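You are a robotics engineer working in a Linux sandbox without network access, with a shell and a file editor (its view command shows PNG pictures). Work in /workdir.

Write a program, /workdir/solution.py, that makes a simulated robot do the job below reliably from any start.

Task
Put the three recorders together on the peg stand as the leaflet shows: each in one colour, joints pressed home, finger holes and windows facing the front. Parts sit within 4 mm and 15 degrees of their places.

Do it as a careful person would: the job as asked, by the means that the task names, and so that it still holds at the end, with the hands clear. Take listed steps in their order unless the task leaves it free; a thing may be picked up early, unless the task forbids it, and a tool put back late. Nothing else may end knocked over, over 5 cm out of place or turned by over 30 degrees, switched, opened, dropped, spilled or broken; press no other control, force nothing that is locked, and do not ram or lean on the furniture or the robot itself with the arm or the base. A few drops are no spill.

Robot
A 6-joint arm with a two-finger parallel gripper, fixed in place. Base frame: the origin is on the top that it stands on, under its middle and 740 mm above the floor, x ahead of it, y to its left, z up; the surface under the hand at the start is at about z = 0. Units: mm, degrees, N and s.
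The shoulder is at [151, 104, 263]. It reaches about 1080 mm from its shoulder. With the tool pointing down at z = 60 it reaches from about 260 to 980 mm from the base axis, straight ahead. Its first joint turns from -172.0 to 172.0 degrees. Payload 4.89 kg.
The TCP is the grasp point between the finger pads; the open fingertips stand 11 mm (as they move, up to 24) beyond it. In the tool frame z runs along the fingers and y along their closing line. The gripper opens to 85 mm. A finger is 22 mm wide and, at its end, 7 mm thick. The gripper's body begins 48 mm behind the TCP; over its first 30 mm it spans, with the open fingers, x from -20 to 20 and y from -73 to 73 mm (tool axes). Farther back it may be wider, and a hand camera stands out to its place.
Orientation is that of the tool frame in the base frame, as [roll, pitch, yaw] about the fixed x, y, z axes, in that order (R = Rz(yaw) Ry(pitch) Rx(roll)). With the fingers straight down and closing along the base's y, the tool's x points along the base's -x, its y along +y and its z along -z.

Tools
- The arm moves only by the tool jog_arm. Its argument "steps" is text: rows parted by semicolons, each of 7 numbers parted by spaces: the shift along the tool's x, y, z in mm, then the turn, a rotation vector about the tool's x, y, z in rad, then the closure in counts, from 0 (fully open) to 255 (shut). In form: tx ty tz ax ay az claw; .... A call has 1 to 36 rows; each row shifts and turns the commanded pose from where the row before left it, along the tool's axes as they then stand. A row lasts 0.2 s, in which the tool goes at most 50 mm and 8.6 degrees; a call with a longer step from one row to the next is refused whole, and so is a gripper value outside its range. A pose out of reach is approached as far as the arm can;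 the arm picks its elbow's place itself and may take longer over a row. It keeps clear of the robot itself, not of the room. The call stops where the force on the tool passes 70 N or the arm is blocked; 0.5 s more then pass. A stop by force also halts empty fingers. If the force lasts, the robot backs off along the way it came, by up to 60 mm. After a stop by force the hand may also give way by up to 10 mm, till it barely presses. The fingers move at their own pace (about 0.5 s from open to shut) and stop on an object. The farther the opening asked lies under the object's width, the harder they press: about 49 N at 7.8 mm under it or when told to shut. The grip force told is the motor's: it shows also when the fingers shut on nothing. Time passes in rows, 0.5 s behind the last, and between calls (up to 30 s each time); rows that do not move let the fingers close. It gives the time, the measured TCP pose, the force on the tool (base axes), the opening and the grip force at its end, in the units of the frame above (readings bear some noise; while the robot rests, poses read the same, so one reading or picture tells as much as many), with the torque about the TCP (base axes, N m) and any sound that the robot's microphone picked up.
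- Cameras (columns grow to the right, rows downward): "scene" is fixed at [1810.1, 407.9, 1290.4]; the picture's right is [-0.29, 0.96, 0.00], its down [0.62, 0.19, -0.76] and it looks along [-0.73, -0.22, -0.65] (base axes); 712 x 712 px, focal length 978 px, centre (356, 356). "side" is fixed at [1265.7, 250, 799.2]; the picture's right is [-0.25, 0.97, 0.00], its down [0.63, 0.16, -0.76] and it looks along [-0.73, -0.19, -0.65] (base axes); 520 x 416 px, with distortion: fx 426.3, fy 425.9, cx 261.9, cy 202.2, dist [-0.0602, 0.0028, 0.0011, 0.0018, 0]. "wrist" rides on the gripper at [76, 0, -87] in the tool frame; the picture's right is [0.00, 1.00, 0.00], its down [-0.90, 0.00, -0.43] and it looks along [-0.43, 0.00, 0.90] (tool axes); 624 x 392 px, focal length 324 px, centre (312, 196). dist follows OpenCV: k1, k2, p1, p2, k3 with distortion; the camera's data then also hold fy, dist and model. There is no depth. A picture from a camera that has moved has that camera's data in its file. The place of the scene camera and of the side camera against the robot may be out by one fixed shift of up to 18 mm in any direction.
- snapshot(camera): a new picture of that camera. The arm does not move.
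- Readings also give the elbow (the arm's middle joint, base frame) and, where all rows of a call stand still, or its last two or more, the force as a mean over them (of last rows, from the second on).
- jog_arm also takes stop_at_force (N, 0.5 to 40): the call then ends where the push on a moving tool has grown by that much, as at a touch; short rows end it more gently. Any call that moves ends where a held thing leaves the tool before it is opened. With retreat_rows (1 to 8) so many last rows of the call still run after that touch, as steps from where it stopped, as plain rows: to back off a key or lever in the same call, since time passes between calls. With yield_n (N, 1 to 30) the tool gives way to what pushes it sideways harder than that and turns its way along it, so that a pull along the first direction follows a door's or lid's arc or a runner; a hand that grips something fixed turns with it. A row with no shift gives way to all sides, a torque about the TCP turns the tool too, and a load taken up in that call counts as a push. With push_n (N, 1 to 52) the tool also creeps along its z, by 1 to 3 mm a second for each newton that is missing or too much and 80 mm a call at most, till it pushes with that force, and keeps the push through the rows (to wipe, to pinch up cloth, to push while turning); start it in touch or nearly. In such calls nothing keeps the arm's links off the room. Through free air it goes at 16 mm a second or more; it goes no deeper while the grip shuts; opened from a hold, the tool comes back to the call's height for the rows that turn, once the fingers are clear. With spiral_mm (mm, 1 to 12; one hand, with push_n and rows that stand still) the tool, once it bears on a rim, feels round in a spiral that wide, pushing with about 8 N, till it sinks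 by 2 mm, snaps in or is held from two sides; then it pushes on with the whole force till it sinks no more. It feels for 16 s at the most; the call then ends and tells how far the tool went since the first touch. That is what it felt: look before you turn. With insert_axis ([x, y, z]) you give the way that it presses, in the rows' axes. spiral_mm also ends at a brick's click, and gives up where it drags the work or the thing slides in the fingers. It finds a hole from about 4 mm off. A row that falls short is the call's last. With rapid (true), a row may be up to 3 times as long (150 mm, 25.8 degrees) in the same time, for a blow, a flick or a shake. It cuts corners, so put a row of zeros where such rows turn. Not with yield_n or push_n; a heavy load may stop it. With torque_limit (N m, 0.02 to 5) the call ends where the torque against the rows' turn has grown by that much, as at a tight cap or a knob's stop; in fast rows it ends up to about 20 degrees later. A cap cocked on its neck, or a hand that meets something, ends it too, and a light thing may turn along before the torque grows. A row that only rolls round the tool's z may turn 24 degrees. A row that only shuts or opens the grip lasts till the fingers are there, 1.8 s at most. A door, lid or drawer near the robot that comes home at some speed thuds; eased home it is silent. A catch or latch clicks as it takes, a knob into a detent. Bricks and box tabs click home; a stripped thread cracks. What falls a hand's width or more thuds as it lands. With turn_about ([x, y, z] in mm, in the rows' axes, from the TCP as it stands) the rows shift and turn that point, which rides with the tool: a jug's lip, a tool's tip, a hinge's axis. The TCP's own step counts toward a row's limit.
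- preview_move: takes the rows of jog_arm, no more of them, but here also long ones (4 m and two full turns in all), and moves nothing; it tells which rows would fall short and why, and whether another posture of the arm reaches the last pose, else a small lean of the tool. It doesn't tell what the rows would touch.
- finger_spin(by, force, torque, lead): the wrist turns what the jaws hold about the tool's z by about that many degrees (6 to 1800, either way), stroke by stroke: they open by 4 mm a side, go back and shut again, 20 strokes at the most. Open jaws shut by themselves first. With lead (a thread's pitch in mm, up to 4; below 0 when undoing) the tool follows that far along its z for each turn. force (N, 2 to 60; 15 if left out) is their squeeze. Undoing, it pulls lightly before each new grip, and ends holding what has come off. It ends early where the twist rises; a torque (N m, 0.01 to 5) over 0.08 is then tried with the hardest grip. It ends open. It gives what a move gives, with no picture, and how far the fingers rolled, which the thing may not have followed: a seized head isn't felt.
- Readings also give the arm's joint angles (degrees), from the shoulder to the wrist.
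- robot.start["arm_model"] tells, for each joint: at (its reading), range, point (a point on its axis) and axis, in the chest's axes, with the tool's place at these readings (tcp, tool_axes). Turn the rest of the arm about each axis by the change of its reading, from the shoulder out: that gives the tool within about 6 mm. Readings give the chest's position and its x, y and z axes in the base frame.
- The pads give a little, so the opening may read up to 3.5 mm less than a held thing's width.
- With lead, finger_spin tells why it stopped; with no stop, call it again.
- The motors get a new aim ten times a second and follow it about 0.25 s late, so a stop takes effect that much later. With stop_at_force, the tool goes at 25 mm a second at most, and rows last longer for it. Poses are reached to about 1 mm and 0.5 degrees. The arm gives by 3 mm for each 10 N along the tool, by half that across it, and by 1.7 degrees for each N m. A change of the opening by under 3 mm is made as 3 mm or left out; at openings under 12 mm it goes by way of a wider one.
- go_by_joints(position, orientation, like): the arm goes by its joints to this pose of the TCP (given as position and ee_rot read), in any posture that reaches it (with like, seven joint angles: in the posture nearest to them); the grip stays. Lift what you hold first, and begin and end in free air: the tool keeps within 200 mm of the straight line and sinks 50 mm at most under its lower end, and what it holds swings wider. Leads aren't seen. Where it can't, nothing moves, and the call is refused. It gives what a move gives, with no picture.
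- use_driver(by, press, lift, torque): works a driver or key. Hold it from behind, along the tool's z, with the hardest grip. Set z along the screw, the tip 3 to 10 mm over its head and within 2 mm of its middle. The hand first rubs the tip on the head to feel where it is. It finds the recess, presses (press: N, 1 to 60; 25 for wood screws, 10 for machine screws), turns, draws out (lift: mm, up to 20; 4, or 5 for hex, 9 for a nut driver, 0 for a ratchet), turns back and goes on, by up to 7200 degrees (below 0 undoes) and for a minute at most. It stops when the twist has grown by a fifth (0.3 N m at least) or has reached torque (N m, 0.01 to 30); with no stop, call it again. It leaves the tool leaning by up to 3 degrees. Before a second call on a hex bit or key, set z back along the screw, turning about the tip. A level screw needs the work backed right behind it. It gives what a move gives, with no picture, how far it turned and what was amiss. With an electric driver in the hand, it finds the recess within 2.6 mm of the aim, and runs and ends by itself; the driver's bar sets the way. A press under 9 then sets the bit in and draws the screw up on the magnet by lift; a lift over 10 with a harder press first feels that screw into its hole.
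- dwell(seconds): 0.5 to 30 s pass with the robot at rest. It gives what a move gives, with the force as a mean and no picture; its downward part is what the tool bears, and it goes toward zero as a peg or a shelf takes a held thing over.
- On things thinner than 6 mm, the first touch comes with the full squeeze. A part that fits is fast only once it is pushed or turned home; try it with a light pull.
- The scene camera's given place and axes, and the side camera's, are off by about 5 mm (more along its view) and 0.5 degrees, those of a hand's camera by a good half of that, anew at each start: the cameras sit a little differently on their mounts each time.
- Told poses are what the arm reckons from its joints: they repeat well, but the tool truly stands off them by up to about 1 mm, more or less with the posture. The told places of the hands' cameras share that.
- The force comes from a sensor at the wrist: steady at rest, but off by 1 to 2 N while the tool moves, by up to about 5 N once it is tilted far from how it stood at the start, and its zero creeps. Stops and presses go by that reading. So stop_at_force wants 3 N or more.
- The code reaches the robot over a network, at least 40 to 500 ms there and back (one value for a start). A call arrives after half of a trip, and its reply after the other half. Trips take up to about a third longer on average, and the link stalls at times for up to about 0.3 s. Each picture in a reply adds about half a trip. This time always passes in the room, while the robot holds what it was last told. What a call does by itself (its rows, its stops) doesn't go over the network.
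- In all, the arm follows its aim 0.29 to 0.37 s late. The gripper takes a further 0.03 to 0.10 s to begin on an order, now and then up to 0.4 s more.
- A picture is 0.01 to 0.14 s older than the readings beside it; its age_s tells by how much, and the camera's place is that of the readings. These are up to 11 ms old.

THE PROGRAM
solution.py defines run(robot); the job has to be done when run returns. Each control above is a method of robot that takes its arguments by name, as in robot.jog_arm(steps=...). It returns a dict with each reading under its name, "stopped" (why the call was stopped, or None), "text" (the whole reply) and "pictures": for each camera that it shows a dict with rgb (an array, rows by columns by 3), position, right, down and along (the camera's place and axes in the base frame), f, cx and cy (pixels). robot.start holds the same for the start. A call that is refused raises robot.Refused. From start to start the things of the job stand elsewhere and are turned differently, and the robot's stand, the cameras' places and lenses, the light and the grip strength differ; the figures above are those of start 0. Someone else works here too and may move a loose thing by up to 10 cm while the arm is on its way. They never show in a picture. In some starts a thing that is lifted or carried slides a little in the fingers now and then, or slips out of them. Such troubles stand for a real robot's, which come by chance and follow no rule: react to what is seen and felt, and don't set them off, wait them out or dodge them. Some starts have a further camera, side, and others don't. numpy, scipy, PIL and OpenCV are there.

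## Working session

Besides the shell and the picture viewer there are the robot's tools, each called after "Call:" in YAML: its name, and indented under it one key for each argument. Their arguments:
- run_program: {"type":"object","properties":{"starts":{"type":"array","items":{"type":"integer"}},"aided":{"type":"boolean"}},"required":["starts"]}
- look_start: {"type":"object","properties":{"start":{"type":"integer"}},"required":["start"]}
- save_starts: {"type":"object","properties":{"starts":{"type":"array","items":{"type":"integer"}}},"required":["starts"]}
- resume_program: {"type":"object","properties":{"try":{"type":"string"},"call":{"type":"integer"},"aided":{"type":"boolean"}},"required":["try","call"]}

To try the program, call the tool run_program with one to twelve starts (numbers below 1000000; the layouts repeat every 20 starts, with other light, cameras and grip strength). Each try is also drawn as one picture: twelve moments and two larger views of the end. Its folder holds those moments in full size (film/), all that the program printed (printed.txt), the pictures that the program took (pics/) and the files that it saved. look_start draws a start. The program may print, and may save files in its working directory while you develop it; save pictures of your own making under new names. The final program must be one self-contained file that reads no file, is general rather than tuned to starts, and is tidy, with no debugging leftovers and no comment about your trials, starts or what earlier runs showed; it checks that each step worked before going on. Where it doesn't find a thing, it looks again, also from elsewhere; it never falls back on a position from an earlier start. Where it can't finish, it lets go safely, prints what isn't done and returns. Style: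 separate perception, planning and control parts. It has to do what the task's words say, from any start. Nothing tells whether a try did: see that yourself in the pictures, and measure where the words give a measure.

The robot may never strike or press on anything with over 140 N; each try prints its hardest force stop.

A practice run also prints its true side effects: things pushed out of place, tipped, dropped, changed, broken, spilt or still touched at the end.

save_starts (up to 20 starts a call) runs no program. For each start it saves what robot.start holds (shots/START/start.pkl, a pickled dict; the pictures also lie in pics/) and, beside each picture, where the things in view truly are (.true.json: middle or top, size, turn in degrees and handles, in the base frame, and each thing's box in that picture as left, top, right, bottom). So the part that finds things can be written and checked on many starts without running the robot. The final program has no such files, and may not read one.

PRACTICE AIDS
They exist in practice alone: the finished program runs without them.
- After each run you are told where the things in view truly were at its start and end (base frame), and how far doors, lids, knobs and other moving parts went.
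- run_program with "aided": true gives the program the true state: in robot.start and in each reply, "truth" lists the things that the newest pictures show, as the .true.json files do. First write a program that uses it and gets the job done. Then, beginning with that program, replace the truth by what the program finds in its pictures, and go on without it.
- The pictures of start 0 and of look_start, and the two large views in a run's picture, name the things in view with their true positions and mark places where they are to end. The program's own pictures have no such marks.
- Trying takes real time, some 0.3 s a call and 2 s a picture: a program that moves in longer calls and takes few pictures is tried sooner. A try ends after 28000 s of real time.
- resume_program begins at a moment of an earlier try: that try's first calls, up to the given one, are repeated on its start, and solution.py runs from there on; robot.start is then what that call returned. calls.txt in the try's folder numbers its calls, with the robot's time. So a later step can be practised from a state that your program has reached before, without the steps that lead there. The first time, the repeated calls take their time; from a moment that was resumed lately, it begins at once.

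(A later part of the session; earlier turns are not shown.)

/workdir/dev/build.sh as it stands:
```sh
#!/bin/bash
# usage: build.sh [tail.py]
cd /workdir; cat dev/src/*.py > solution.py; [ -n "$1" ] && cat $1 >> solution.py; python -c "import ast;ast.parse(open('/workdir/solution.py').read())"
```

```bash
cd /workdir/dev; ./build.sh dev/x_log.py
```

```text
(no output)
```

Call:
run_program:
  starts: [20,21,22,23,25,27,28,29,31,33,36,39]
  aided: true

```text
start 20: the program ran to its end; ended at 783 s after 361 calls; force stops 0; side effects: none; picture: runs/024_start20/film.png
truly, at the start (base frame, mm): recorder peg stand middle [459.0, 165.0, 49.0], turned 33.0 degrees; recorder foot joint middle [607.0, 361.0, 43.0], turned -16.0 degrees; recorder foot joint middle [406.0, -116.0, 43.0], turned 91.0 degrees; recorder foot joint middle [465.0, -80.0, 43.0], turned -4.0 degrees; recorder middle joint middle [384.0, -216.0, 96.0], turned 61.0 degrees; recorder head joint middle [504.0, -143.0, 76.0], turned 81.0 degrees; recorder middle joint middle [754.0, 419.0, 96.0], turned 94.0 degrees; recorder head joint middle [663.0, 313.0, 76.0], turned 74.0 degrees; recorder middle joint middle [444.0, -179.0, 96.0], turned -24.0 degrees; recorder head joint middle [652.0, 414.0, 76.0], turned 9.0 degrees; leaflet middle [383.0, 370.0, 133.0], turned 45.0 degrees; drying board middle [680.0, 390.0, 21.0], turned 49.0 degrees
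truly, at the end (base frame, mm): recorder peg stand middle [459.0, 165.0, 49.0], turned 33.0 degrees; recorder foot joint middle [375.0, 119.0, 54.0], turned 37.0 degrees; recorder foot joint middle [455.0, 171.0, 54.0], turned 36.0 degrees; recorder foot joint middle [534.0, 224.0, 54.0], turned 37.0 degrees; recorder middle joint middle [375.0, 119.0, 154.0], turned 37.0 degrees; recorder head joint middle [375.0, 119.0, 284.0], turned 38.0 degrees; recorder middle joint middle [455.0, 171.0, 154.0], turned 37.0 degrees; recorder head joint middle [454.0, 171.0, 284.0], turned 37.0 degrees; recorder middle joint middle [534.0, 224.0, 154.0], turned 40.0 degrees; recorder head joint middle [534.0, 224.0, 284.0], turned 37.0 degrees

start 21: the program ran to its end; ended at 398 s after 179 calls; force stops 0; side effects: none; picture: runs/024_start21/film.png
truly, at the start (base frame, mm): recorder peg stand middle [412.0, -408.0, 49.0], turned 47.0 degrees; recorder foot joint middle [477.0, -186.0, 43.0], turned 41.0 degrees; recorder foot joint middle [344.0, -737.0, 43.0], turned 148.0 degrees; recorder foot joint middle [347.0, -667.0, 43.0], turned 53.0 degrees; recorder middle joint middle [416.0, -809.0, 96.0], turned 118.0 degrees; recorder head joint middle [421.0, -669.0, 76.0], turned 138.0 degrees; recorder middle joint middle [510.0, -31.0, 96.0], turned 151.0 degrees; recorder head joint middle [549.0, -147.0, 26.0], turned -109.0 degrees; recorder middle joint middle [418.0, -739.0, 96.0], turned 33.0 degrees; recorder head joint middle [458.0, -119.0, 76.0], turned 66.0 degrees; leaflet middle [145.0, -367.0, 133.0], turned 89.0 degrees; patch chart middle [-136.0, -490.0, 170.0], turned -90.0 degrees; patch bay middle [-295.0, -490.0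, 50.0], turned -90.0 degrees
truly, at the end (base frame, mm): recorder peg stand middle [412.0, -408.0, 49.0], turned 47.0 degrees; recorder foot joint middle [341.0, -472.0, 54.0], turned 46.0 degrees; recorder foot joint middle [344.0, -737.0, 43.0], turned 148.0 degrees; recorder foot joint middle [347.0, -667.0, 43.0], turned 53.0 degrees; recorder middle joint middle [341.0, -472.0, 154.0], turned 48.0 degrees; recorder head joint middle [341.0, -472.0, 284.0], turned 46.0 degrees; recorder middle joint middle [510.0, -31.0, 96.0], turned 151.0 degrees; recorder head joint middle [549.0, -146.0, 26.0], turned -103.0 degrees; recorder middle joint middle [418.0, -739.0, 96.0], turned 33.0 degrees; recorder head joint middle [458.0, -119.0, 76.0], turned 66.0 degrees
the arm fell short of its aim
the arm fell short of its aim
ivory foot joint: it stands where the hand cannot take it
ivory foot joint: it stands where the hand cannot take it
ivory foot joint: it stands where the hand cannot take it
ivory foot joint: it stands where the hand cannot take it
ivory foot joint: it stands where the hand cannot take it
ivory foot joint: it stands where the hand cannot take it
ivory foot joint: it stands where the hand cannot take it
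blue foot joint: it stands where the hand cannot take it
blue foot joint: it stands where the hand cannot take it
blue foot joint: it stands where the hand cannot take it
blue foot joint: it stands where the hand cannot take it
blue foot joint: it stands where the hand cannot take it
blue foot joint: it stands where the hand cannot take it
blue foot joint: it stands where the hand cannot take it
Not done: the ivory foot joint is not on the stand.
Not done: the blue foot joint is not on the stand.
Not done: the ivory middle joint is not on the stand.
Not done: the blue middle joint is not on the stand.
Not done: the ivory head joint is not on the stand.
Not done: the blue head joint is not on the stand.

start 22: the program ran to its end; ended at 1128 s after 460 calls; force stops 0; side effects: none; picture: runs/024_start22/film.png
truly, at the start (base frame, mm): recorder peg stand middle [353.0, -352.0, 49.0], turned -85.0 degrees; recorder foot joint middle [521.0, -152.0, 43.0], turned -7.0 degrees; recorder foot joint middle [337.0, -709.0, 43.0], turned 150.0 degrees; recorder foot joint middle [337.0, -639.0, 43.0], turned 55.0 degrees; recorder middle joint middle [411.0, -780.0, 96.0], turned 120.0 degrees; recorder head joint middle [411.0, -640.0, 76.0], turned 140.0 degrees; recorder middle joint middle [658.0, -73.0, 96.0], turned 103.0 degrees; recorder head joint middle [552.0, -168.0, 26.0], turned 167.0 degrees; recorder middle joint middle [411.0, -710.0, 96.0], turned 35.0 degrees; recorder head joint middle [456.0, 9.0, 16.0], turned 128.0 degrees; leaflet middle [136.0, -365.0, 133.0], turned 89.0 degrees; drying board middle [590.0, -113.0, 21.0], turned 58.0 degrees; pin cap middle [395.0, 90.0, 7.0], turned 90.0 degrees; pin cap middle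 [360.0, 90.0, 7.0], turned 90.0 degrees; pin cap middle [430.0, 90.0, 7.0], turned 90.0 degrees; pin cap middle [465.0, 90.0, 7.0], turned 90.0 degrees
truly, at the end (base frame, mm): recorder peg stand middle [353.0, -352.0, 49.0], turned -85.0 degrees; recorder foot joint middle [353.0, -257.0, 54.0], turned -85.0 degrees; recorder foot joint middle [361.0, -352.0, 54.0], turned -82.0 degrees; recorder foot joint middle [369.0, -447.0, 54.0], turned -82.0 degrees; recorder middle joint middle [353.0, -257.0, 154.0], turned -82.0 degrees; recorder head joint middle [353.0, -257.0, 284.0], turned -84.0 degrees; recorder middle joint middle [361.0, -352.0, 154.0], turned -84.0 degrees; recorder head joint middle [361.0, -352.0, 284.0], turned -84.0 degrees; recorder middle joint middle [369.0, -447.0, 154.0], turned -84.0 degrees; recorder head joint middle [369.0, -447.0, 284.0], turned -85.0 degrees; leaflet middle [136.0, -365.0, 133.0], turned 89.0 degrees

start 23: the program ran to its end; ended at 1145 s after 529 calls; force stops 0; side effects: none; picture: runs/024_start23/film.png
truly, at the start (base frame, mm): recorder peg stand middle [563.0, 130.0, 49.0], turned 153.0 degrees; recorder foot joint middle [619.0, 310.0, 43.0], turned -147.0 degrees; recorder foot joint middle [336.0, -95.0, 43.0], turned 119.0 degrees; recorder foot joint middle [372.0, -35.0, 43.0], turned 24.0 degrees; recorder middle joint middle [364.0, -193.0, 96.0], turned 89.0 degrees; recorder head joint middle [435.0, -73.0, 76.0], turned 109.0 degrees; recorder middle joint middle [762.0, 370.0, 96.0], turned 88.0 degrees; recorder head joint middle [649.0, 225.0, 15.0], turned -120.0 degrees; recorder middle joint middle [400.0, -133.0, 96.0], turned 4.0 degrees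; recorder head joint middle [661.0, 376.0, 76.0], turned 3.0 degrees; drying board middle [368.0, -114.0, 21.0], turned 59.0 degrees
truly, at the end (base frame, mm): recorder peg stand middle [564.0, 130.0, 49.0], turned 153.0 degrees; recorder foot joint middle [645.0, 80.0, 54.0], turned 150.0 degrees; recorder foot joint middle [560.0, 123.0, 54.0], turned 156.0 degrees; recorder foot joint middle [476.0, 166.0, 54.0], turned 150.0 degrees; recorder middle joint middle [645.0, 80.0, 154.0], turned 152.0 degrees; recorder head joint middle [645.0, 80.0, 284.0], turned 152.0 degrees; recorder middle joint middle [560.0, 123.0, 154.0], turned 156.0 degrees; recorder head joint middle [560.0, 123.0, 284.0], turned 150.0 degrees; recorder middle joint middle [476.0, 166.0, 154.0], turned 152.0 degrees; recorder head joint middle [476.0, 166.0, 284.0], turned 151.0 degrees; leaflet middle [395.0, 401.0, 133.0], turned 52.0 degrees
blue foot joint: it has to stand elsewhere for its holes to show
ivory middle joint: the arm was stopped (stopped in row 17: the held thing left the tool; the commanded pose is now the measured one)

start 25: the program ran to its end; ended at 1158 s after 493 calls; force stops 0; side effects: none; picture: runs/024_start25/film.png
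truly, at the start (base frame, mm): recorder peg stand middle [513.0, 175.0, 49.0], turned 45.0 degrees; recorder foot joint middle [773.0, 124.0, 43.0], turned 3.0 degrees; recorder foot joint middle [443.0, -164.0, 43.0], turned -47.0 degrees; recorder foot joint middle [509.0, -117.0, 43.0], turned -13.0 degrees; recorder middle joint middle [408.0, -238.0, 96.0], turned 52.0 degrees; recorder head joint middle [537.0, -185.0, 76.0], turned 72.0 degrees; recorder middle joint middle [893.0, 227.0, 96.0], turned 113.0 degrees; recorder head joint middle [842.0, 117.0, 28.0], turned 105.0 degrees; recorder middle joint middle [473.0, -212.0, 96.0], turned -33.0 degrees; recorder head joint middle [799.0, 189.0, 76.0], turned 28.0 degrees; drying board middle [458.0, -178.0, 21.0], turned 22.0 degrees
truly, at the end (base frame, mm): recorder peg stand middle [513.0, 175.0, 49.0], turned 45.0 degrees; recorder foot joint middle [440.0, 113.0, 54.0], turned 39.0 degrees; recorder foot joint middle [508.0, 180.0, 54.0], turned 43.0 degrees; recorder foot joint middle [575.0, 248.0, 54.0], turned 44.0 degrees; recorder middle joint middle [440.0, 113.0, 154.0], turned 40.0 degrees; recorder head joint middle [440.0, 113.0, 284.0], turned 37.0 degrees; recorder middle joint middle [508.0, 180.0, 154.0], turned 44.0 degrees; recorder head joint middle [508.0, 181.0, 284.0], turned 45.0 degrees; recorder middle joint middle [575.0, 248.0, 154.0], turned 44.0 degrees; recorder head joint middle [575.0, 248.0, 284.0], turned 50.0 degrees

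start 27: the program ran to its end; ended at 1245 s after 486 calls; force stops 0; side effects: none; picture: runs/024_start27/film.png
truly, at the start (base frame, mm): recorder peg stand middle [617.0, 78.0, 49.0], turned -39.0 degrees; recorder foot joint middle [793.0, 228.0, 43.0], turned -47.0 degrees; recorder foot joint middle [375.0, -142.0, 43.0], turned 116.0 degrees; recorder foot joint middle [414.0, -84.0, 43.0], turned 21.0 degrees; recorder middle joint middle [396.0, -242.0, 96.0], turned 86.0 degrees; recorder head joint middle [475.0, -126.0, 76.0], turned 106.0 degrees; recorder middle joint middle [949.0, 202.0, 96.0], turned 63.0 degrees; recorder head joint middle [795.0, 160.0, 25.0], turned -45.0 degrees; recorder middle joint middle [436.0, -184.0, 96.0], turned 1.0 degrees; recorder head joint middle [859.0, 250.0, 76.0], turned -22.0 degrees; leaflet middle [470.0, 319.0, 133.0], turned 48.0 degrees; patch chart middle [194.0, 386.0, 170.0], turned -135.0 degrees
truly, at the end (base frame, mm): recorder peg stand middle [617.0, 78.0, 49.0], turned -39.0 degrees; recorder foot joint middle [548.0, 144.0, 54.0], turned -35.0 degrees; recorder foot joint middle [622.0, 84.0, 54.0], turned -39.0 degrees; recorder foot joint middle [696.0, 25.0, 54.0], turned -34.0 degrees; recorder middle joint middle [548.0, 144.0, 154.0], turned -37.0 degrees; recorder head joint middle [548.0, 144.0, 284.0], turned -37.0 degrees; recorder middle joint middle [622.0, 84.0, 154.0], turned -37.0 degrees; recorder head joint middle [622.0, 84.0, 284.0], turned -36.0 degrees; recorder middle joint middle [696.0, 25.0, 154.0], turned -37.0 degrees; recorder head joint middle [697.0, 25.0, 284.0], turned -37.0 degrees
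ivory head joint: it is no longer where it was

start 28: the program ran to its end; ended at 959 s after 390 calls; force stops 0; side effects: none; picture: runs/024_start28/film.png
truly, at the start (base frame, mm): recorder peg stand middle [445.0, 68.0, 49.0], turned 128.0 degrees; recorder foot joint middle [513.0, 323.0, 43.0], turned -23.0 degrees; recorder foot joint middle [370.0, -161.0, 43.0], turned 79.0 degrees; recorder foot joint middle [436.0, -138.0, 43.0], turned -16.0 degrees; recorder middle joint middle [327.0, -253.0, 96.0], turned 49.0 degrees; recorder head joint middle [463.0, -184.0, 26.0], turned -112.0 degrees; recorder middle joint middle [666.0, 362.0, 96.0], turned 87.0 degrees; recorder head joint middle [562.0, 268.0, 76.0], turned 67.0 degrees; recorder middle joint middle [394.0, -231.0, 96.0], turned -36.0 degrees; recorder head joint middle [565.0, 370.0, 76.0], turned 2.0 degrees; leaflet middle [311.0, 348.0, 133.0], turned 42.0 degrees; drying board middle [590.0, 342.0, 21.0], turned 42.0 degrees; patch chart middle [-19.0, 386.0, 170.0], turned -135.0 degrees
truly, at the end (base frame, mm): recorder peg stand middle [445.0, 68.0, 49.0], turned 128.0 degrees; recorder foot joint middle [498.0, -12.0, 54.0], turned 126.0 degrees; recorder foot joint middle [439.0, 63.0, 54.0], turned 126.0 degrees; recorder foot joint middle [380.0, 138.0, 54.0], turned 128.0 degrees; recorder middle joint middle [498.0, -12.0, 154.0], turned 127.0 degrees; recorder head joint middle [498.0, -12.0, 284.0], turned 128.0 degrees; recorder middle joint middle [439.0, 63.0, 154.0], turned 128.0 degrees; recorder head joint middle [439.0, 63.0, 284.0], turned 127.0 degrees; recorder middle joint middle [380.0, 138.0, 154.0], turned 128.0 degrees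; recorder head joint middle [380.0, 138.0, 284.0], turned 129.0 degrees

start 29: the program ran to its end; ended at 1151 s after 481 calls; force stops 0; side effects: none; picture: runs/024_start29/film.png
truly, at the start (base frame, mm): recorder peg stand middle [435.0, 115.0, 49.0], turned 50.0 degrees; recorder foot joint middle [682.0, 199.0, 43.0], turned 4.0 degrees; recorder foot joint middle [455.0, -118.0, 43.0], turned 77.0 degrees; recorder foot joint middle [522.0, -98.0, 43.0], turned -18.0 degrees; recorder middle joint middle [409.0, -209.0, 96.0], turned 47.0 degrees; recorder head joint middle [564.0, -169.0, 25.0], turned 161.0 degrees; recorder middle joint middle [802.0, 304.0, 96.0], turned 114.0 degrees; recorder head joint middle [838.0, 115.0, 16.0], turned 145.0 degrees; recorder middle joint middle [476.0, -189.0, 96.0], turned -38.0 degrees; recorder head joint middle [708.0, 265.0, 76.0], turned 29.0 degrees; leaflet middle [300.0, 291.0, 133.0], turned 36.0 degrees; pin cap middle [742.0, 445.0, 7.0], turned 45.0 degrees; pin cap middle [767.0, 421.0, 7.0], turned 45.0 degrees; pin cap middle [792.0, 396.0, 7.0], turned 45.0 degrees; drying board middle [742.0, 252.0, 21.0], turned 69.0 degrees; pin cap middle [817.0, 371.0, 7.0], turned 45.0 degrees
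truly, at the end (base frame, mm): recorder peg stand middle [435.0, 115.0, 49.0], turned 50.0 degrees; recorder foot joint middle [368.0, 48.0, 54.0], turned 49.0 degrees; recorder foot joint middle [429.0, 121.0, 54.0], turned 48.0 degrees; recorder foot joint middle [490.0, 194.0, 54.0], turned 52.0 degrees; recorder middle joint middle [368.0, 48.0, 154.0], turned 49.0 degrees; recorder head joint middle [368.0, 47.0, 284.0], turned 49.0 degrees; recorder middle joint middle [429.0, 121.0, 154.0], turned 50.0 degrees; recorder head joint middle [429.0, 121.0, 284.0], turned 50.0 degrees; recorder middle joint middle [490.0, 194.0, 154.0], turned 51.0 degrees; recorder head joint middle [490.0, 194.0, 284.0], turned 50.0 degrees

start 31: the program ran to its end; ended at 1091 s after 468 calls; force stops 0; side effects: none; picture: runs/024_start31/film.png
truly, at the start (base frame, mm): recorder peg stand middle [563.0, -51.0, 49.0], turned 176.0 degrees; recorder foot joint middle [439.0, 172.0, 43.0], turned 58.0 degrees; recorder foot joint middle [785.0, -218.0, 43.0], turned 162.0 degrees; recorder foot joint middle [770.0, -149.0, 43.0], turned 67.0 degrees; recorder middle joint middle [872.0, -270.0, 96.0], turned 132.0 degrees; recorder head joint middle [842.0, -133.0, 76.0], turned 152.0 degrees; recorder middle joint middle [424.0, 330.0, 96.0], turned 168.0 degrees; recorder head joint middle [500.0, 230.0, 26.0], turned -99.0 degrees; recorder middle joint middle [857.0, -202.0, 96.0], turned 47.0 degrees; recorder head joint middle [401.0, 231.0, 76.0], turned 83.0 degrees; leaflet middle [326.0, -193.0, 133.0], turned 130.0 degrees; drying board middle [432.0, 251.0, 21.0], turned 123.0 degrees
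truly, at the end (base frame, mm): recorder peg stand middle [563.0, -51.0, 49.0], turned 176.0 degrees; recorder foot joint middle [657.0, -65.0, 54.0], turned 179.0 degrees; recorder foot joint middle [562.0, -59.0, 54.0], turned 178.0 degrees; recorder foot joint middle [468.0, -52.0, 54.0], turned 176.0 degrees; recorder middle joint middle [657.0, -65.0, 154.0], turned 178.0 degrees; recorder head joint middle [657.0, -65.0, 284.0], turned 178.0 degrees; recorder middle joint middle [562.0, -59.0, 154.0], turned 178.0 degrees; recorder head joint middle [562.0, -59.0, 284.0], turned 176.0 degrees; recorder middle joint middle [468.0, -52.0, 154.0], turned 174.0 degrees; recorder head joint middle [468.0, -51.0, 284.0], turned 171.0 degrees

start 33: the program ran to its end; ended at 1334 s after 550 calls; force stops 0; side effects: none; picture: runs/024_start33/film.png
truly, at the start (base frame, mm): recorder peg stand middle [673.0, 71.0, 49.0], turned 146.0 degrees; recorder foot joint middle [768.0, 195.0, 43.0], turned -25.0 degrees; recorder foot joint middle [371.0, -44.0, 43.0], turned 93.0 degrees; recorder foot joint middle [429.0, -5.0, 43.0], turned -2.0 degrees; recorder middle joint middle [353.0, -144.0, 96.0], turned 63.0 degrees; recorder head joint middle [470.0, -67.0, 76.0], turned 83.0 degrees; recorder middle joint middle [923.0, 228.0, 96.0], turned 85.0 degrees; recorder head joint middle [816.0, 138.0, 76.0], turned 65.0 degrees; recorder middle joint middle [411.0, -106.0, 96.0], turned -22.0 degrees; recorder head joint middle [822.0, 240.0, 76.0], turned 0.0 degrees; leaflet middle [358.0, 211.0, 133.0], turned 44.0 degrees; patch chart middle [194.0, 386.0, 170.0], turned -135.0 degrees
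truly, at the end (base frame, mm): recorder peg stand middle [673.0, 71.0, 49.0], turned 146.0 degrees; recorder foot joint middle [748.0, 11.0, 54.0], turned 151.0 degrees; recorder foot joint middle [669.0, 65.0, 54.0], turned 147.0 degrees; recorder foot joint middle [590.0, 118.0, 54.0], turned 149.0 degrees; recorder middle joint middle [748.0, 11.0, 154.0], turned 150.0 degrees; recorder head joint middle [748.0, 11.0, 284.0], turned 149.0 degrees; recorder middle joint middle [669.0, 65.0, 154.0], turned 148.0 degrees; recorder head joint middle [669.0, 65.0, 284.0], turned 151.0 degrees; recorder middle joint middle [590.0, 117.0, 154.0], turned 149.0 degrees; recorder head joint middle [590.0, 117.0, 284.0], turned 147.0 degrees
blue middle joint: it is no longer where it was

start 36: the program ran to its end; ended at 796 s after 348 calls; force stops 0; side effects: none; picture: runs/024_start36/film.png
truly, at the start (base frame, mm): recorder peg stand middle [358.0, -353.0, 49.0], turned 80.0 degrees; recorder foot joint middle [563.0, -225.0, 43.0], turned 22.0 degrees; recorder foot joint middle [353.0, -690.0, 43.0], turned 69.0 degrees; recorder foot joint middle [405.0, -621.0, 43.0], turned 28.0 degrees; recorder middle joint middle [407.0, -780.0, 96.0], turned 93.0 degrees; recorder head joint middle [471.0, -655.0, 76.0], turned 113.0 degrees; recorder middle joint middle [643.0, -88.0, 96.0], turned 132.0 degrees; recorder head joint middle [637.0, -228.0, 76.0], turned 112.0 degrees; recorder middle joint middle [439.0, -718.0, 96.0], turned 8.0 degrees; recorder head joint middle [566.0, -155.0, 76.0], turned 47.0 degrees; leaflet middle [152.0, -459.0, 133.0], turned 87.0 degrees; patch chart middle [-86.0, -440.0, 170.0], turned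 -90.0 degrees; drying board middle [406.0, -701.0, 21.0], turned 63.0 degrees
truly, at the end (base frame, mm): recorder peg stand middle [358.0, -353.0, 49.0], turned 80.0 degrees; recorder foot joint middle [334.0, -445.0, 54.0], turned 82.0 degrees; recorder foot joint middle [350.0, -352.0, 54.0], turned 80.0 degrees; recorder foot joint middle [366.0, -258.0, 54.0], turned 78.0 degrees; recorder middle joint middle [334.0, -445.0, 154.0], turned 79.0 degrees; recorder head joint middle [334.0, -445.0, 284.0], turned 81.0 degrees; recorder middle joint middle [350.0, -352.0, 154.0], turned 81.0 degrees; recorder head joint middle [350.0, -352.0, 284.0], turned 81.0 degrees; recorder middle joint middle [366.0, -258.0, 154.0], turned 83.0 degrees; recorder head joint middle [366.0, -258.0, 284.0], turned 79.0 degrees

start 39: the program ran to its end; ended at 1145 s after 502 calls; force stops 0; side effects: none; picture: runs/024_start39/film.png
truly, at the start (base frame, mm): recorder peg stand middle [612.0, 26.0, 49.0], turned 134.0 degrees; recorder foot joint middle [720.0, 219.0, 43.0], turned -20.0 degrees; recorder foot joint middle [562.0, -192.0, 43.0], turned 110.0 degrees; recorder foot joint middle [607.0, -138.0, 43.0], turned 15.0 degrees; recorder middle joint middle [574.0, -293.0, 96.0], turned 80.0 degrees; recorder head joint middle [664.0, -186.0, 76.0], turned 100.0 degrees; recorder middle joint middle [871.0, 266.0, 96.0], turned 90.0 degrees; recorder head joint middle [781.0, 141.0, 25.0], turned -102.0 degrees; recorder middle joint middle [619.0, -239.0, 96.0], turned -5.0 degrees; recorder head joint middle [770.0, 268.0, 76.0], turned 5.0 degrees; leaflet middle [422.0, 230.0, 133.0], turned 45.0 degrees; patch chart middle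 [231.0, 361.0, 170.0], turned -135.0 degrees; drying board middle [796.0, 242.0, 21.0], turned 45.0 degrees
truly, at the end (base frame, mm): recorder peg stand middle [612.0, 26.0, 49.0], turned 134.0 degrees; recorder foot joint middle [673.0, -47.0, 54.0], turned 131.0 degrees; recorder foot joint middle [607.0, 21.0, 54.0], turned 134.0 degrees; recorder foot joint middle [540.0, 89.0, 54.0], turned 133.0 degrees; recorder middle joint middle [673.0, -47.0, 154.0], turned 134.0 degrees; recorder head joint middle [673.0, -47.0, 284.0], turned 135.0 degrees; recorder middle joint middle [607.0, 21.0, 154.0], turned 128.0 degrees; recorder head joint middle [607.0, 22.0, 284.0], turned 133.0 degrees; recorder middle joint middle [541.0, 89.0, 154.0], turned 134.0 degrees; recorder head joint middle [541.0, 90.0, 284.0], turned 133.0 degrees
ivory head joint: it is no longer where it was
```

```bash
cd /workdir; ls; ls dev dev/src; wc -l dev/src/*
```

```text
dev
pics
runs
shots
solution.py
start0
dev:
a.py
acc.pkl
b_cards.py
b_find.py
b_front.py
b_held.py
b_held2.py
b_leaf.py
b_mnt.py
b_plan.py
b_scene.py
b_sh.py
b_slip.py
b_sway.py
b_tq.py
base.py
build.sh
c1.py
c2.py
c3.py
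c4.py
c5.py
c6.py
c7.py
c8.py
c9.py
cal0.py
calls.py
e.py
h.py
l.sh
m.py
mont.py
o.png
res.pkl
sc0.png
sc1.png
sc2.png
sc3.png
sc4.png
sc_0.pkl
sc_1.pkl
sc_10.pkl
sc_11.pkl
sc_12.pkl
sc_14.pkl
sc_2.pkl
sc_3.pkl
sc_4.pkl
sc_5.pkl
sc_7.pkl
sc_8.pkl
sc_9.pkl
src
src_before_cards
sub.py
survey_collect.py
t.py
u.py
v_sight.py
x_c2.py
x_cards.py
x_log.py
x_ov.py
x_prev.py
x_sh.py
x_sweep.py
x_tmp.py
z.png

dev/src:
10_geometry.py
20_models.py
30_view.py
32_stand.py
34_fit.py
36_detect.py
38_scene.py
40_kinematics.py
44_planner.py
50_control.py
60_job.py
   114 dev/src/10_geometry.py
   198 dev/src/20_models.py
   101 dev/src/30_view.py
   129 dev/src/32_stand.py
   184 dev/src/34_fit.py
   196 dev/src/36_detect.py
   246 dev/src/38_scene.py
   110 dev/src/40_kinematics.py
   300 dev/src/44_planner.py
   131 dev/src/50_control.py
   453 dev/src/60_job.py
  2162 total
```

```bash
cd /workdir; ls runs | tail -30; ls runs/024_start21; head -c 9000 runs/024_start21/log.txt; cat runs/024_start21/printed.txt | head -40
```

```text
020_start6
021_start0
021_start1
021_start10
021_start11
021_start12
021_start13
021_start19
021_start33
021_start4
021_start59
021_start7
021_start9
022_start33
022_start39
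023_start29
023_start33
023_start39
024_start20
024_start21
024_start22
024_start23
024_start25
024_start27
024_start28
024_start29
024_start31
024_start33
024_start36
024_start39
calls.txt
film
film.png
log.pkl
log.txt
pics
printed.txt
solution.py
[1 t4] RECOVER <run_path>.Setback: the arm fell short of its aim
[3 t7] RECOVER <run_path>.Setback: the arm fell short of its aim
[12 t28] STAND [ 413.7 -406.5    0. ] yaw-43 tilt0.0
[23 t53] boards ['[ 381.3 -737.6   -0.2] yaw88 tilt0.3', '[ 494.1 -108.5    0.1] yaw106 tilt0.4'] 0.3s
[23 t53] cards [] 2.1s
[44 t113] boards ['[ 381.3 -738.7   -0.4] yaw88 tilt0.0', '[ 494.1 -108.5    0.1] yaw106 tilt0.4'] 0.2s
[44 t113] boards ['[ 493.4 -109.6   -0.4] yaw106 tilt0.2', '[ 381.3 -738.7   -0.4] yaw88 tilt0.0'] 0.2s
[44 t113] joints 11.9s 
    red foot joint [ 476.9 -186.    12.2] yaw0 tilt0.4 front=False ERR[-0.1  0.2  0.2] y49 T0 
    ivory foot joint [ 344.3 -736.1   12.1] yaw-6 tilt0.2 front=False ERR[0.4 1.  0.1] y-64 T0 
    blue foot joint [ 346.7 -666.1   12. ] yaw7 tilt0.3 front=False ERR[-0.2  0.8  0. ] y44 T0 
    red middle joint [ 416.5 -807.9   12. ] yaw-41 tilt0.1 front=False ERR[ 0.3  1.1 -0. ] y-69 T0 
    ivory middle joint [508.5 -30.7  11.9] yaw39 tilt0.1 front=False ERR[-1.4  0.2 -0.1] y-22 T0 
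    blue middle joint [ 418.6 -738.4   11.9] yaw14 tilt0.2 front=False ERR[ 0.4  0.8 -0.1] y71 T0 
    red head joint [ 421.  -667.8   11.7] yaw50 tilt0.6 front=False ERR[-0.6  1.1 -0.3] y2 T0 
    ivory head joint [ 604.1 -176.9   22.4] yaw-119 tilt86.7 front=False ERR[-1.   0.6  0. ] y80 T87 
    blue head joint [ 457.1 -117.8   12. ] yaw-26 tilt0.5 front=False ERR[-0.3  1.1 -0. ] y-2 T0 
    missing 0
[46 t130] sight red foot joint [ 477.  -184.8   11.9] yaw-51 tilt0.0 s0.67 True ERR[ 0.   1.2 -0.1] y-2 T0
[46 t130] grasp red foot joint tcp[ 0. -0. 54.] az-12 lean24 1.1s
[49 t137] sight red foot joint [ 477.  -185.9   12.1] yaw-51 tilt0.0 s1.00 True ERR[0.  0.1 0.1] y-2 T0
[51 t139] sight red foot joint [ 476.7 -185.7   11.9] yaw-47 tilt0.0 s0.87 True ERR[-0.3  0.3 -0.1] y2 T0
[55 t145]    feel [ -0.  -0. -43.] 6.0 5.0 False F [ 0.2 -0.1 -0.1] gap46.4 [-0.3  0.5  0.1]  
[56 t147]    shut None F [-0.4  0.4 -0.6] gap27.4 [-0.2  0.4  0.4]  
[62 t166] held red foot joint None s[7.6 7.5 8.3] dots2 [-0.  0.  0.] [-0.  -0.  -0.1] ERR[-0.2  0.4 -0.4] y1 T0 -> ERR[-0.3  0.4 -0.4] y1 T0
[67 t175]    feel [ -0.  -0. -39.] 4.0 2.0 True F [0.1 0.4 0.1] gap27.4 short70.2  
[68 t179]    feel [ -0.   -0.  -70.2] 25.0 5.0 False F [-3.1  5.5 17.4] gap27.4 short6.1  
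[69 t180]    bear_down 3.0 None F [-2.3  5.1 17.3] gap27.4 short2.9  
[70 t181]    bear_down 3.0 None F [-1.8  4.6 17.7] gap27.4 short0.3  
[71 t182]    bear_down 3.0 None F [-3.   6.8 25. ] gap27.4 short0.0  
[72 t183]    bear_down -7.965217391304347 None F [-0.1  0.4  3. ] gap27.4 short0.0  
[76 t189] mounted red foot joint [0. 0. 0.] turn -4.3 s0.75 ERR[-0.2  1.   0. ] y1 T0
[78 t194] sight ivory foot joint [ 344.3 -736.3   12.1] yaw57 tilt0.0 s0.99 True ERR[0.3 0.7 0.1] y-1 T0
[78 t194] grasp ivory foot joint None 1.0s
[78 t194] RECOVER <run_path>.Setback: it stands where the hand cannot take it
[79 t196] grasp ivory foot joint None 1.0s
[79 t196] RECOVER <run_path>.Setback: it stands where the hand cannot take it
[80 t198] grasp ivory foot joint None 1.0s
[80 t198] RECOVER <run_path>.Setback: it stands where the hand cannot take it
[81 t200] grasp ivory foot joint None 1.0s
[81 t200] RECOVER <run_path>.Setback: it stands where the hand cannot take it
[82 t202] grasp ivory foot joint None 0.9s
[82 t202] RECOVER <run_path>.Setback: it stands where the hand cannot take it
[83 t204] grasp ivory foot joint None 1.0s
[83 t204] RECOVER <run_path>.Setback: it stands where the hand cannot take it
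[84 t206] grasp ivory foot joint None 1.0s
[84 t206] RECOVER <run_path>.Setback: it stands where the hand cannot take it
[88 t218] sight blue foot joint [ 346.6 -665.2   12. ] yaw4 tilt0.4 s0.81 False ERR[-0.3  1.6  0. ] y41 T0
[90 t220] sight blue foot joint [ 345.9 -665.7   12. ] yaw-42 tilt0.0 s0.75 True ERR[-1.1  1.3  0. ] y-5 T0
[90 t220] grasp blue foot joint None 0.9s
[90 t220] RECOVER <run_path>.Setback: it stands where the hand cannot take it
[91 t222] grasp blue foot joint None 0.9s
[91 t222] RECOVER <run_path>.Setback: it stands where the hand cannot take it
[92 t224] grasp blue foot joint None 1.0s
[92 t224] RECOVER <run_path>.Setback: it stands where the hand cannot take it
[93 t226] grasp blue foot joint None 0.9s
[93 t226] RECOVER <run_path>.Setback: it stands where the hand cannot take it
[94 t228] grasp blue foot joint None 1.0s
[94 t228] RECOVER <run_path>.Setback: it stands where the hand cannot take it
[95 t230] grasp blue foot joint None 0.9s
[95 t230] RECOVER <run_path>.Setback: it stands where the hand cannot take it
[96 t232] grasp blue foot joint None 1.0s
[96 t232] RECOVER <run_path>.Setback: it stands where the hand cannot take it
[97 t234] harder ivory head joint False 6.9s
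[99 t244] sight red middle joint [ 417.5 -808.2   11.9] yaw27 tilt0.0 s0.88 True ERR[ 1.5  0.8 -0.1] y-1 T0
[99 t244] grasp red middle joint tcp[  0.  -0. 122.] az24 lean12 0.2s
[101 t248] sight red middle joint [ 416.6 -808.    11.9] yaw26 tilt0.0 s0.94 True ERR[ 0.6  1.  -0.1] y-2 T0
[103 t249] sight red middle joint [ 416.4 -808.4   11.9] yaw26 tilt0.0 s0.96 True ERR[ 0.4  0.6 -0.1] y-2 T0
[110 t260]    feel [ -0.  -0. -81.] 6.0 5.0 False F [-1.5 -0.4  2. ] gap45.6 [ 0.1  0.  -0.5]  
[111 t261]    shut None F [-1.4 -0.7  1.7] gap22.8 [ 0.1  0.  -0.2]  
[117 t276] held red middle joint None s[7.1 7.6 8.9] dots1 [-0.  -0.1  0. ] [-0.2 -0.  -0.9] ERR[ 0.1 -0.  -0.3] y-2 T0 -> ERR[ 0.1  0.  -0.3] y-1 T0
[122 t285]    feel [ -0.  -0. -52.] 4.0 2.0 True F [-0.7 -0.2  2.2] gap22.8 short11.3  
[123 t287]    feel [ -0.   -0.  -11.3] 25.0 5.0 False F [-2.5  1.7 13.3] gap22.8 short4.9  
[124 t288]    bear_down 3.0 None F [-1.9  0.8 17.8] gap22.8 short4.2  
[125 t289]    bear_down 3.0 None F [-1.5  1.5 14.4] gap22.8 short-0.2 snap 
[126 t290]    bear_down -4.0 None F [-1.2 -0.4  5.6] gap22.8 short-0.3  
[127 t291]    bear_down -0.9391304347826086 None F [-1.4 -0.4  4.1] gap22.8 short-0.3  
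[131 t300] mounted red foot joint [0. 0. 0.] turn -4.4 s0.69 ERR[-0.2  1.   0. ] y1 T0
[133 t302] mounted red middle joint [-0.  0.  0.] turn None s0.73 ERR[-0.2  0.9  0. ] y-1 T0
[135 t306] mounted red middle joint [-0.  0.  0.] turn None s0.67 ERR[-0.2  0.9  0. ] y-1 T0
[137 t309] mounted red middle joint [-0.  0.  0.] turn None s0.71 ERR[-0.2  0.9  0. ] y-1 T0
[137 t309] harder ivory head joint False 7.2s
[139 t321] sight red head joint [ 423.3 -667.    12.1] yaw49 tilt0.0 s0.87 True ERR[2.3 2.  0.1] y1 T0
[139 t321] grasp red head joint tcp[ 0.  0. 82.] az0 lean-0 0.3s
[141 t325] sight red head joint [ 420.9 -669.1   12.2] yaw49 tilt0.0 s0.96 True ERR[-0.1 -0.1  0.2] y1 T0
[143 t326] sight red head joint [ 421.3 -668.8   12.2] yaw49 tilt0.0 s0.98 True ERR[0.3 0.2 0.2] y1 T0
[150 t337]    feel [ -0.  -0. -81.] 6.0 5.0 False F [-0.3 -0.3  0.3] gap45.6 [ 0.4 -0.3 -0.5]  
[151 t338]    shut None F [-0.8  0.1  0.6] gap30.4 [ 0.4 -0.4 -0.1]  
[156 t350] held red head joint None s[7.  6.9 8.1] dots3 [-0.  0.  0.] [ 0.  -0.  -0.4] ERR[-0.1 -0.8 -0.3] y1 T0 -> ERR[-0.1 -0.8 -0.3] y1 T0
[158 t356]    feel [ -0.  -0. -39.] 4.0 2.0 True F [-0.4 -0.2  2. ] gap30.4 short12.0  
[159 t357]    feel [ -0.  -0. -12.] 25.0 5.0 False F [-0.4  0.4 12.7] gap30.4 short4.2  
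[160 t358]    bear_down 3.0 None F [-0.4 -0.2 10.8] gap30.4 short-0.2 snap 
[161 t359]    bear_down -2.8521739130434787 None F [-0.3 -0.1  5. ] gap30.4 short-0.2  
[166 t373] mounted red foot joint [0.  0.  0.8] turn None s0.65 ERR[-0.2  0.9  0. ] y1 T0
[168 t377] mounted red foot joint [0. 0. 0.] turn None s0.81 ERR[-0.2  0.9  0. ] y1 T0
[170 t380] mounted red foot joint [0.  0.  0.5] turn None s0.71 ERR[-0.2  0.9  0. ] y1 T0
[172 t383] mounted red middle joint [-0.  0.  0.] turn None s0.88 ERR[-0.2  0.9  0. ] y-1 T0
[174 t386] mounted red middle joint [-0.  0.  0.] turn None s0.92 ERR[-0.2  0.9  0. ] y-1 T0
[176 t390] mounted red middle joint [-0.  0.  0.] turn None s0.90 ERR[-0.2  0.9  0. ] y-1 T0
[178 t395] mounted red head joint [-0.3 -0.6  0. ] turn 2.0 s0.75 ERR[-0.2  0.9  0. ] y1 T0
[179 t398] END ['ivory foot joint', 'blue foot joint', 'ivory middle joint', 'blue middle joint', 'ivory head joint', 'blue head joint'] [ 1.5 -1.   5.5  0.   0.1  0.2]
the arm fell short of its aim
the arm fell short of its aim
ivory foot joint: it stands where the hand cannot take it
ivory foot joint: it stands where the hand cannot take it
ivory foot joint: it stands where the hand cannot take it
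ivory foot joint: it stands where the hand cannot take it
ivory foot joint: it stands where the hand cannot take it
ivory foot joint: it stands where the hand cannot take it
ivory foot joint: it stands where the hand cannot take it
blue foot joint: it stands where the hand cannot take it
blue foot joint: it stands where the hand cannot take it
blue foot joint: it stands where the hand cannot take it
blue foot joint: it stands where the hand cannot take it
blue foot joint: it stands where the hand cannot take it
blue foot joint: it stands where the hand cannot take it
blue foot joint: it stands where the hand cannot take it
Not done: the ivory foot joint is not on the stand.
Not done: the blue foot joint is not on the stand.
Not done: the ivory middle joint is not on the stand.
Not done: the blue middle joint is not on the stand.
Not done: the ivory head joint is not on the stand.
Not done: the blue head joint is not on the stand.
```

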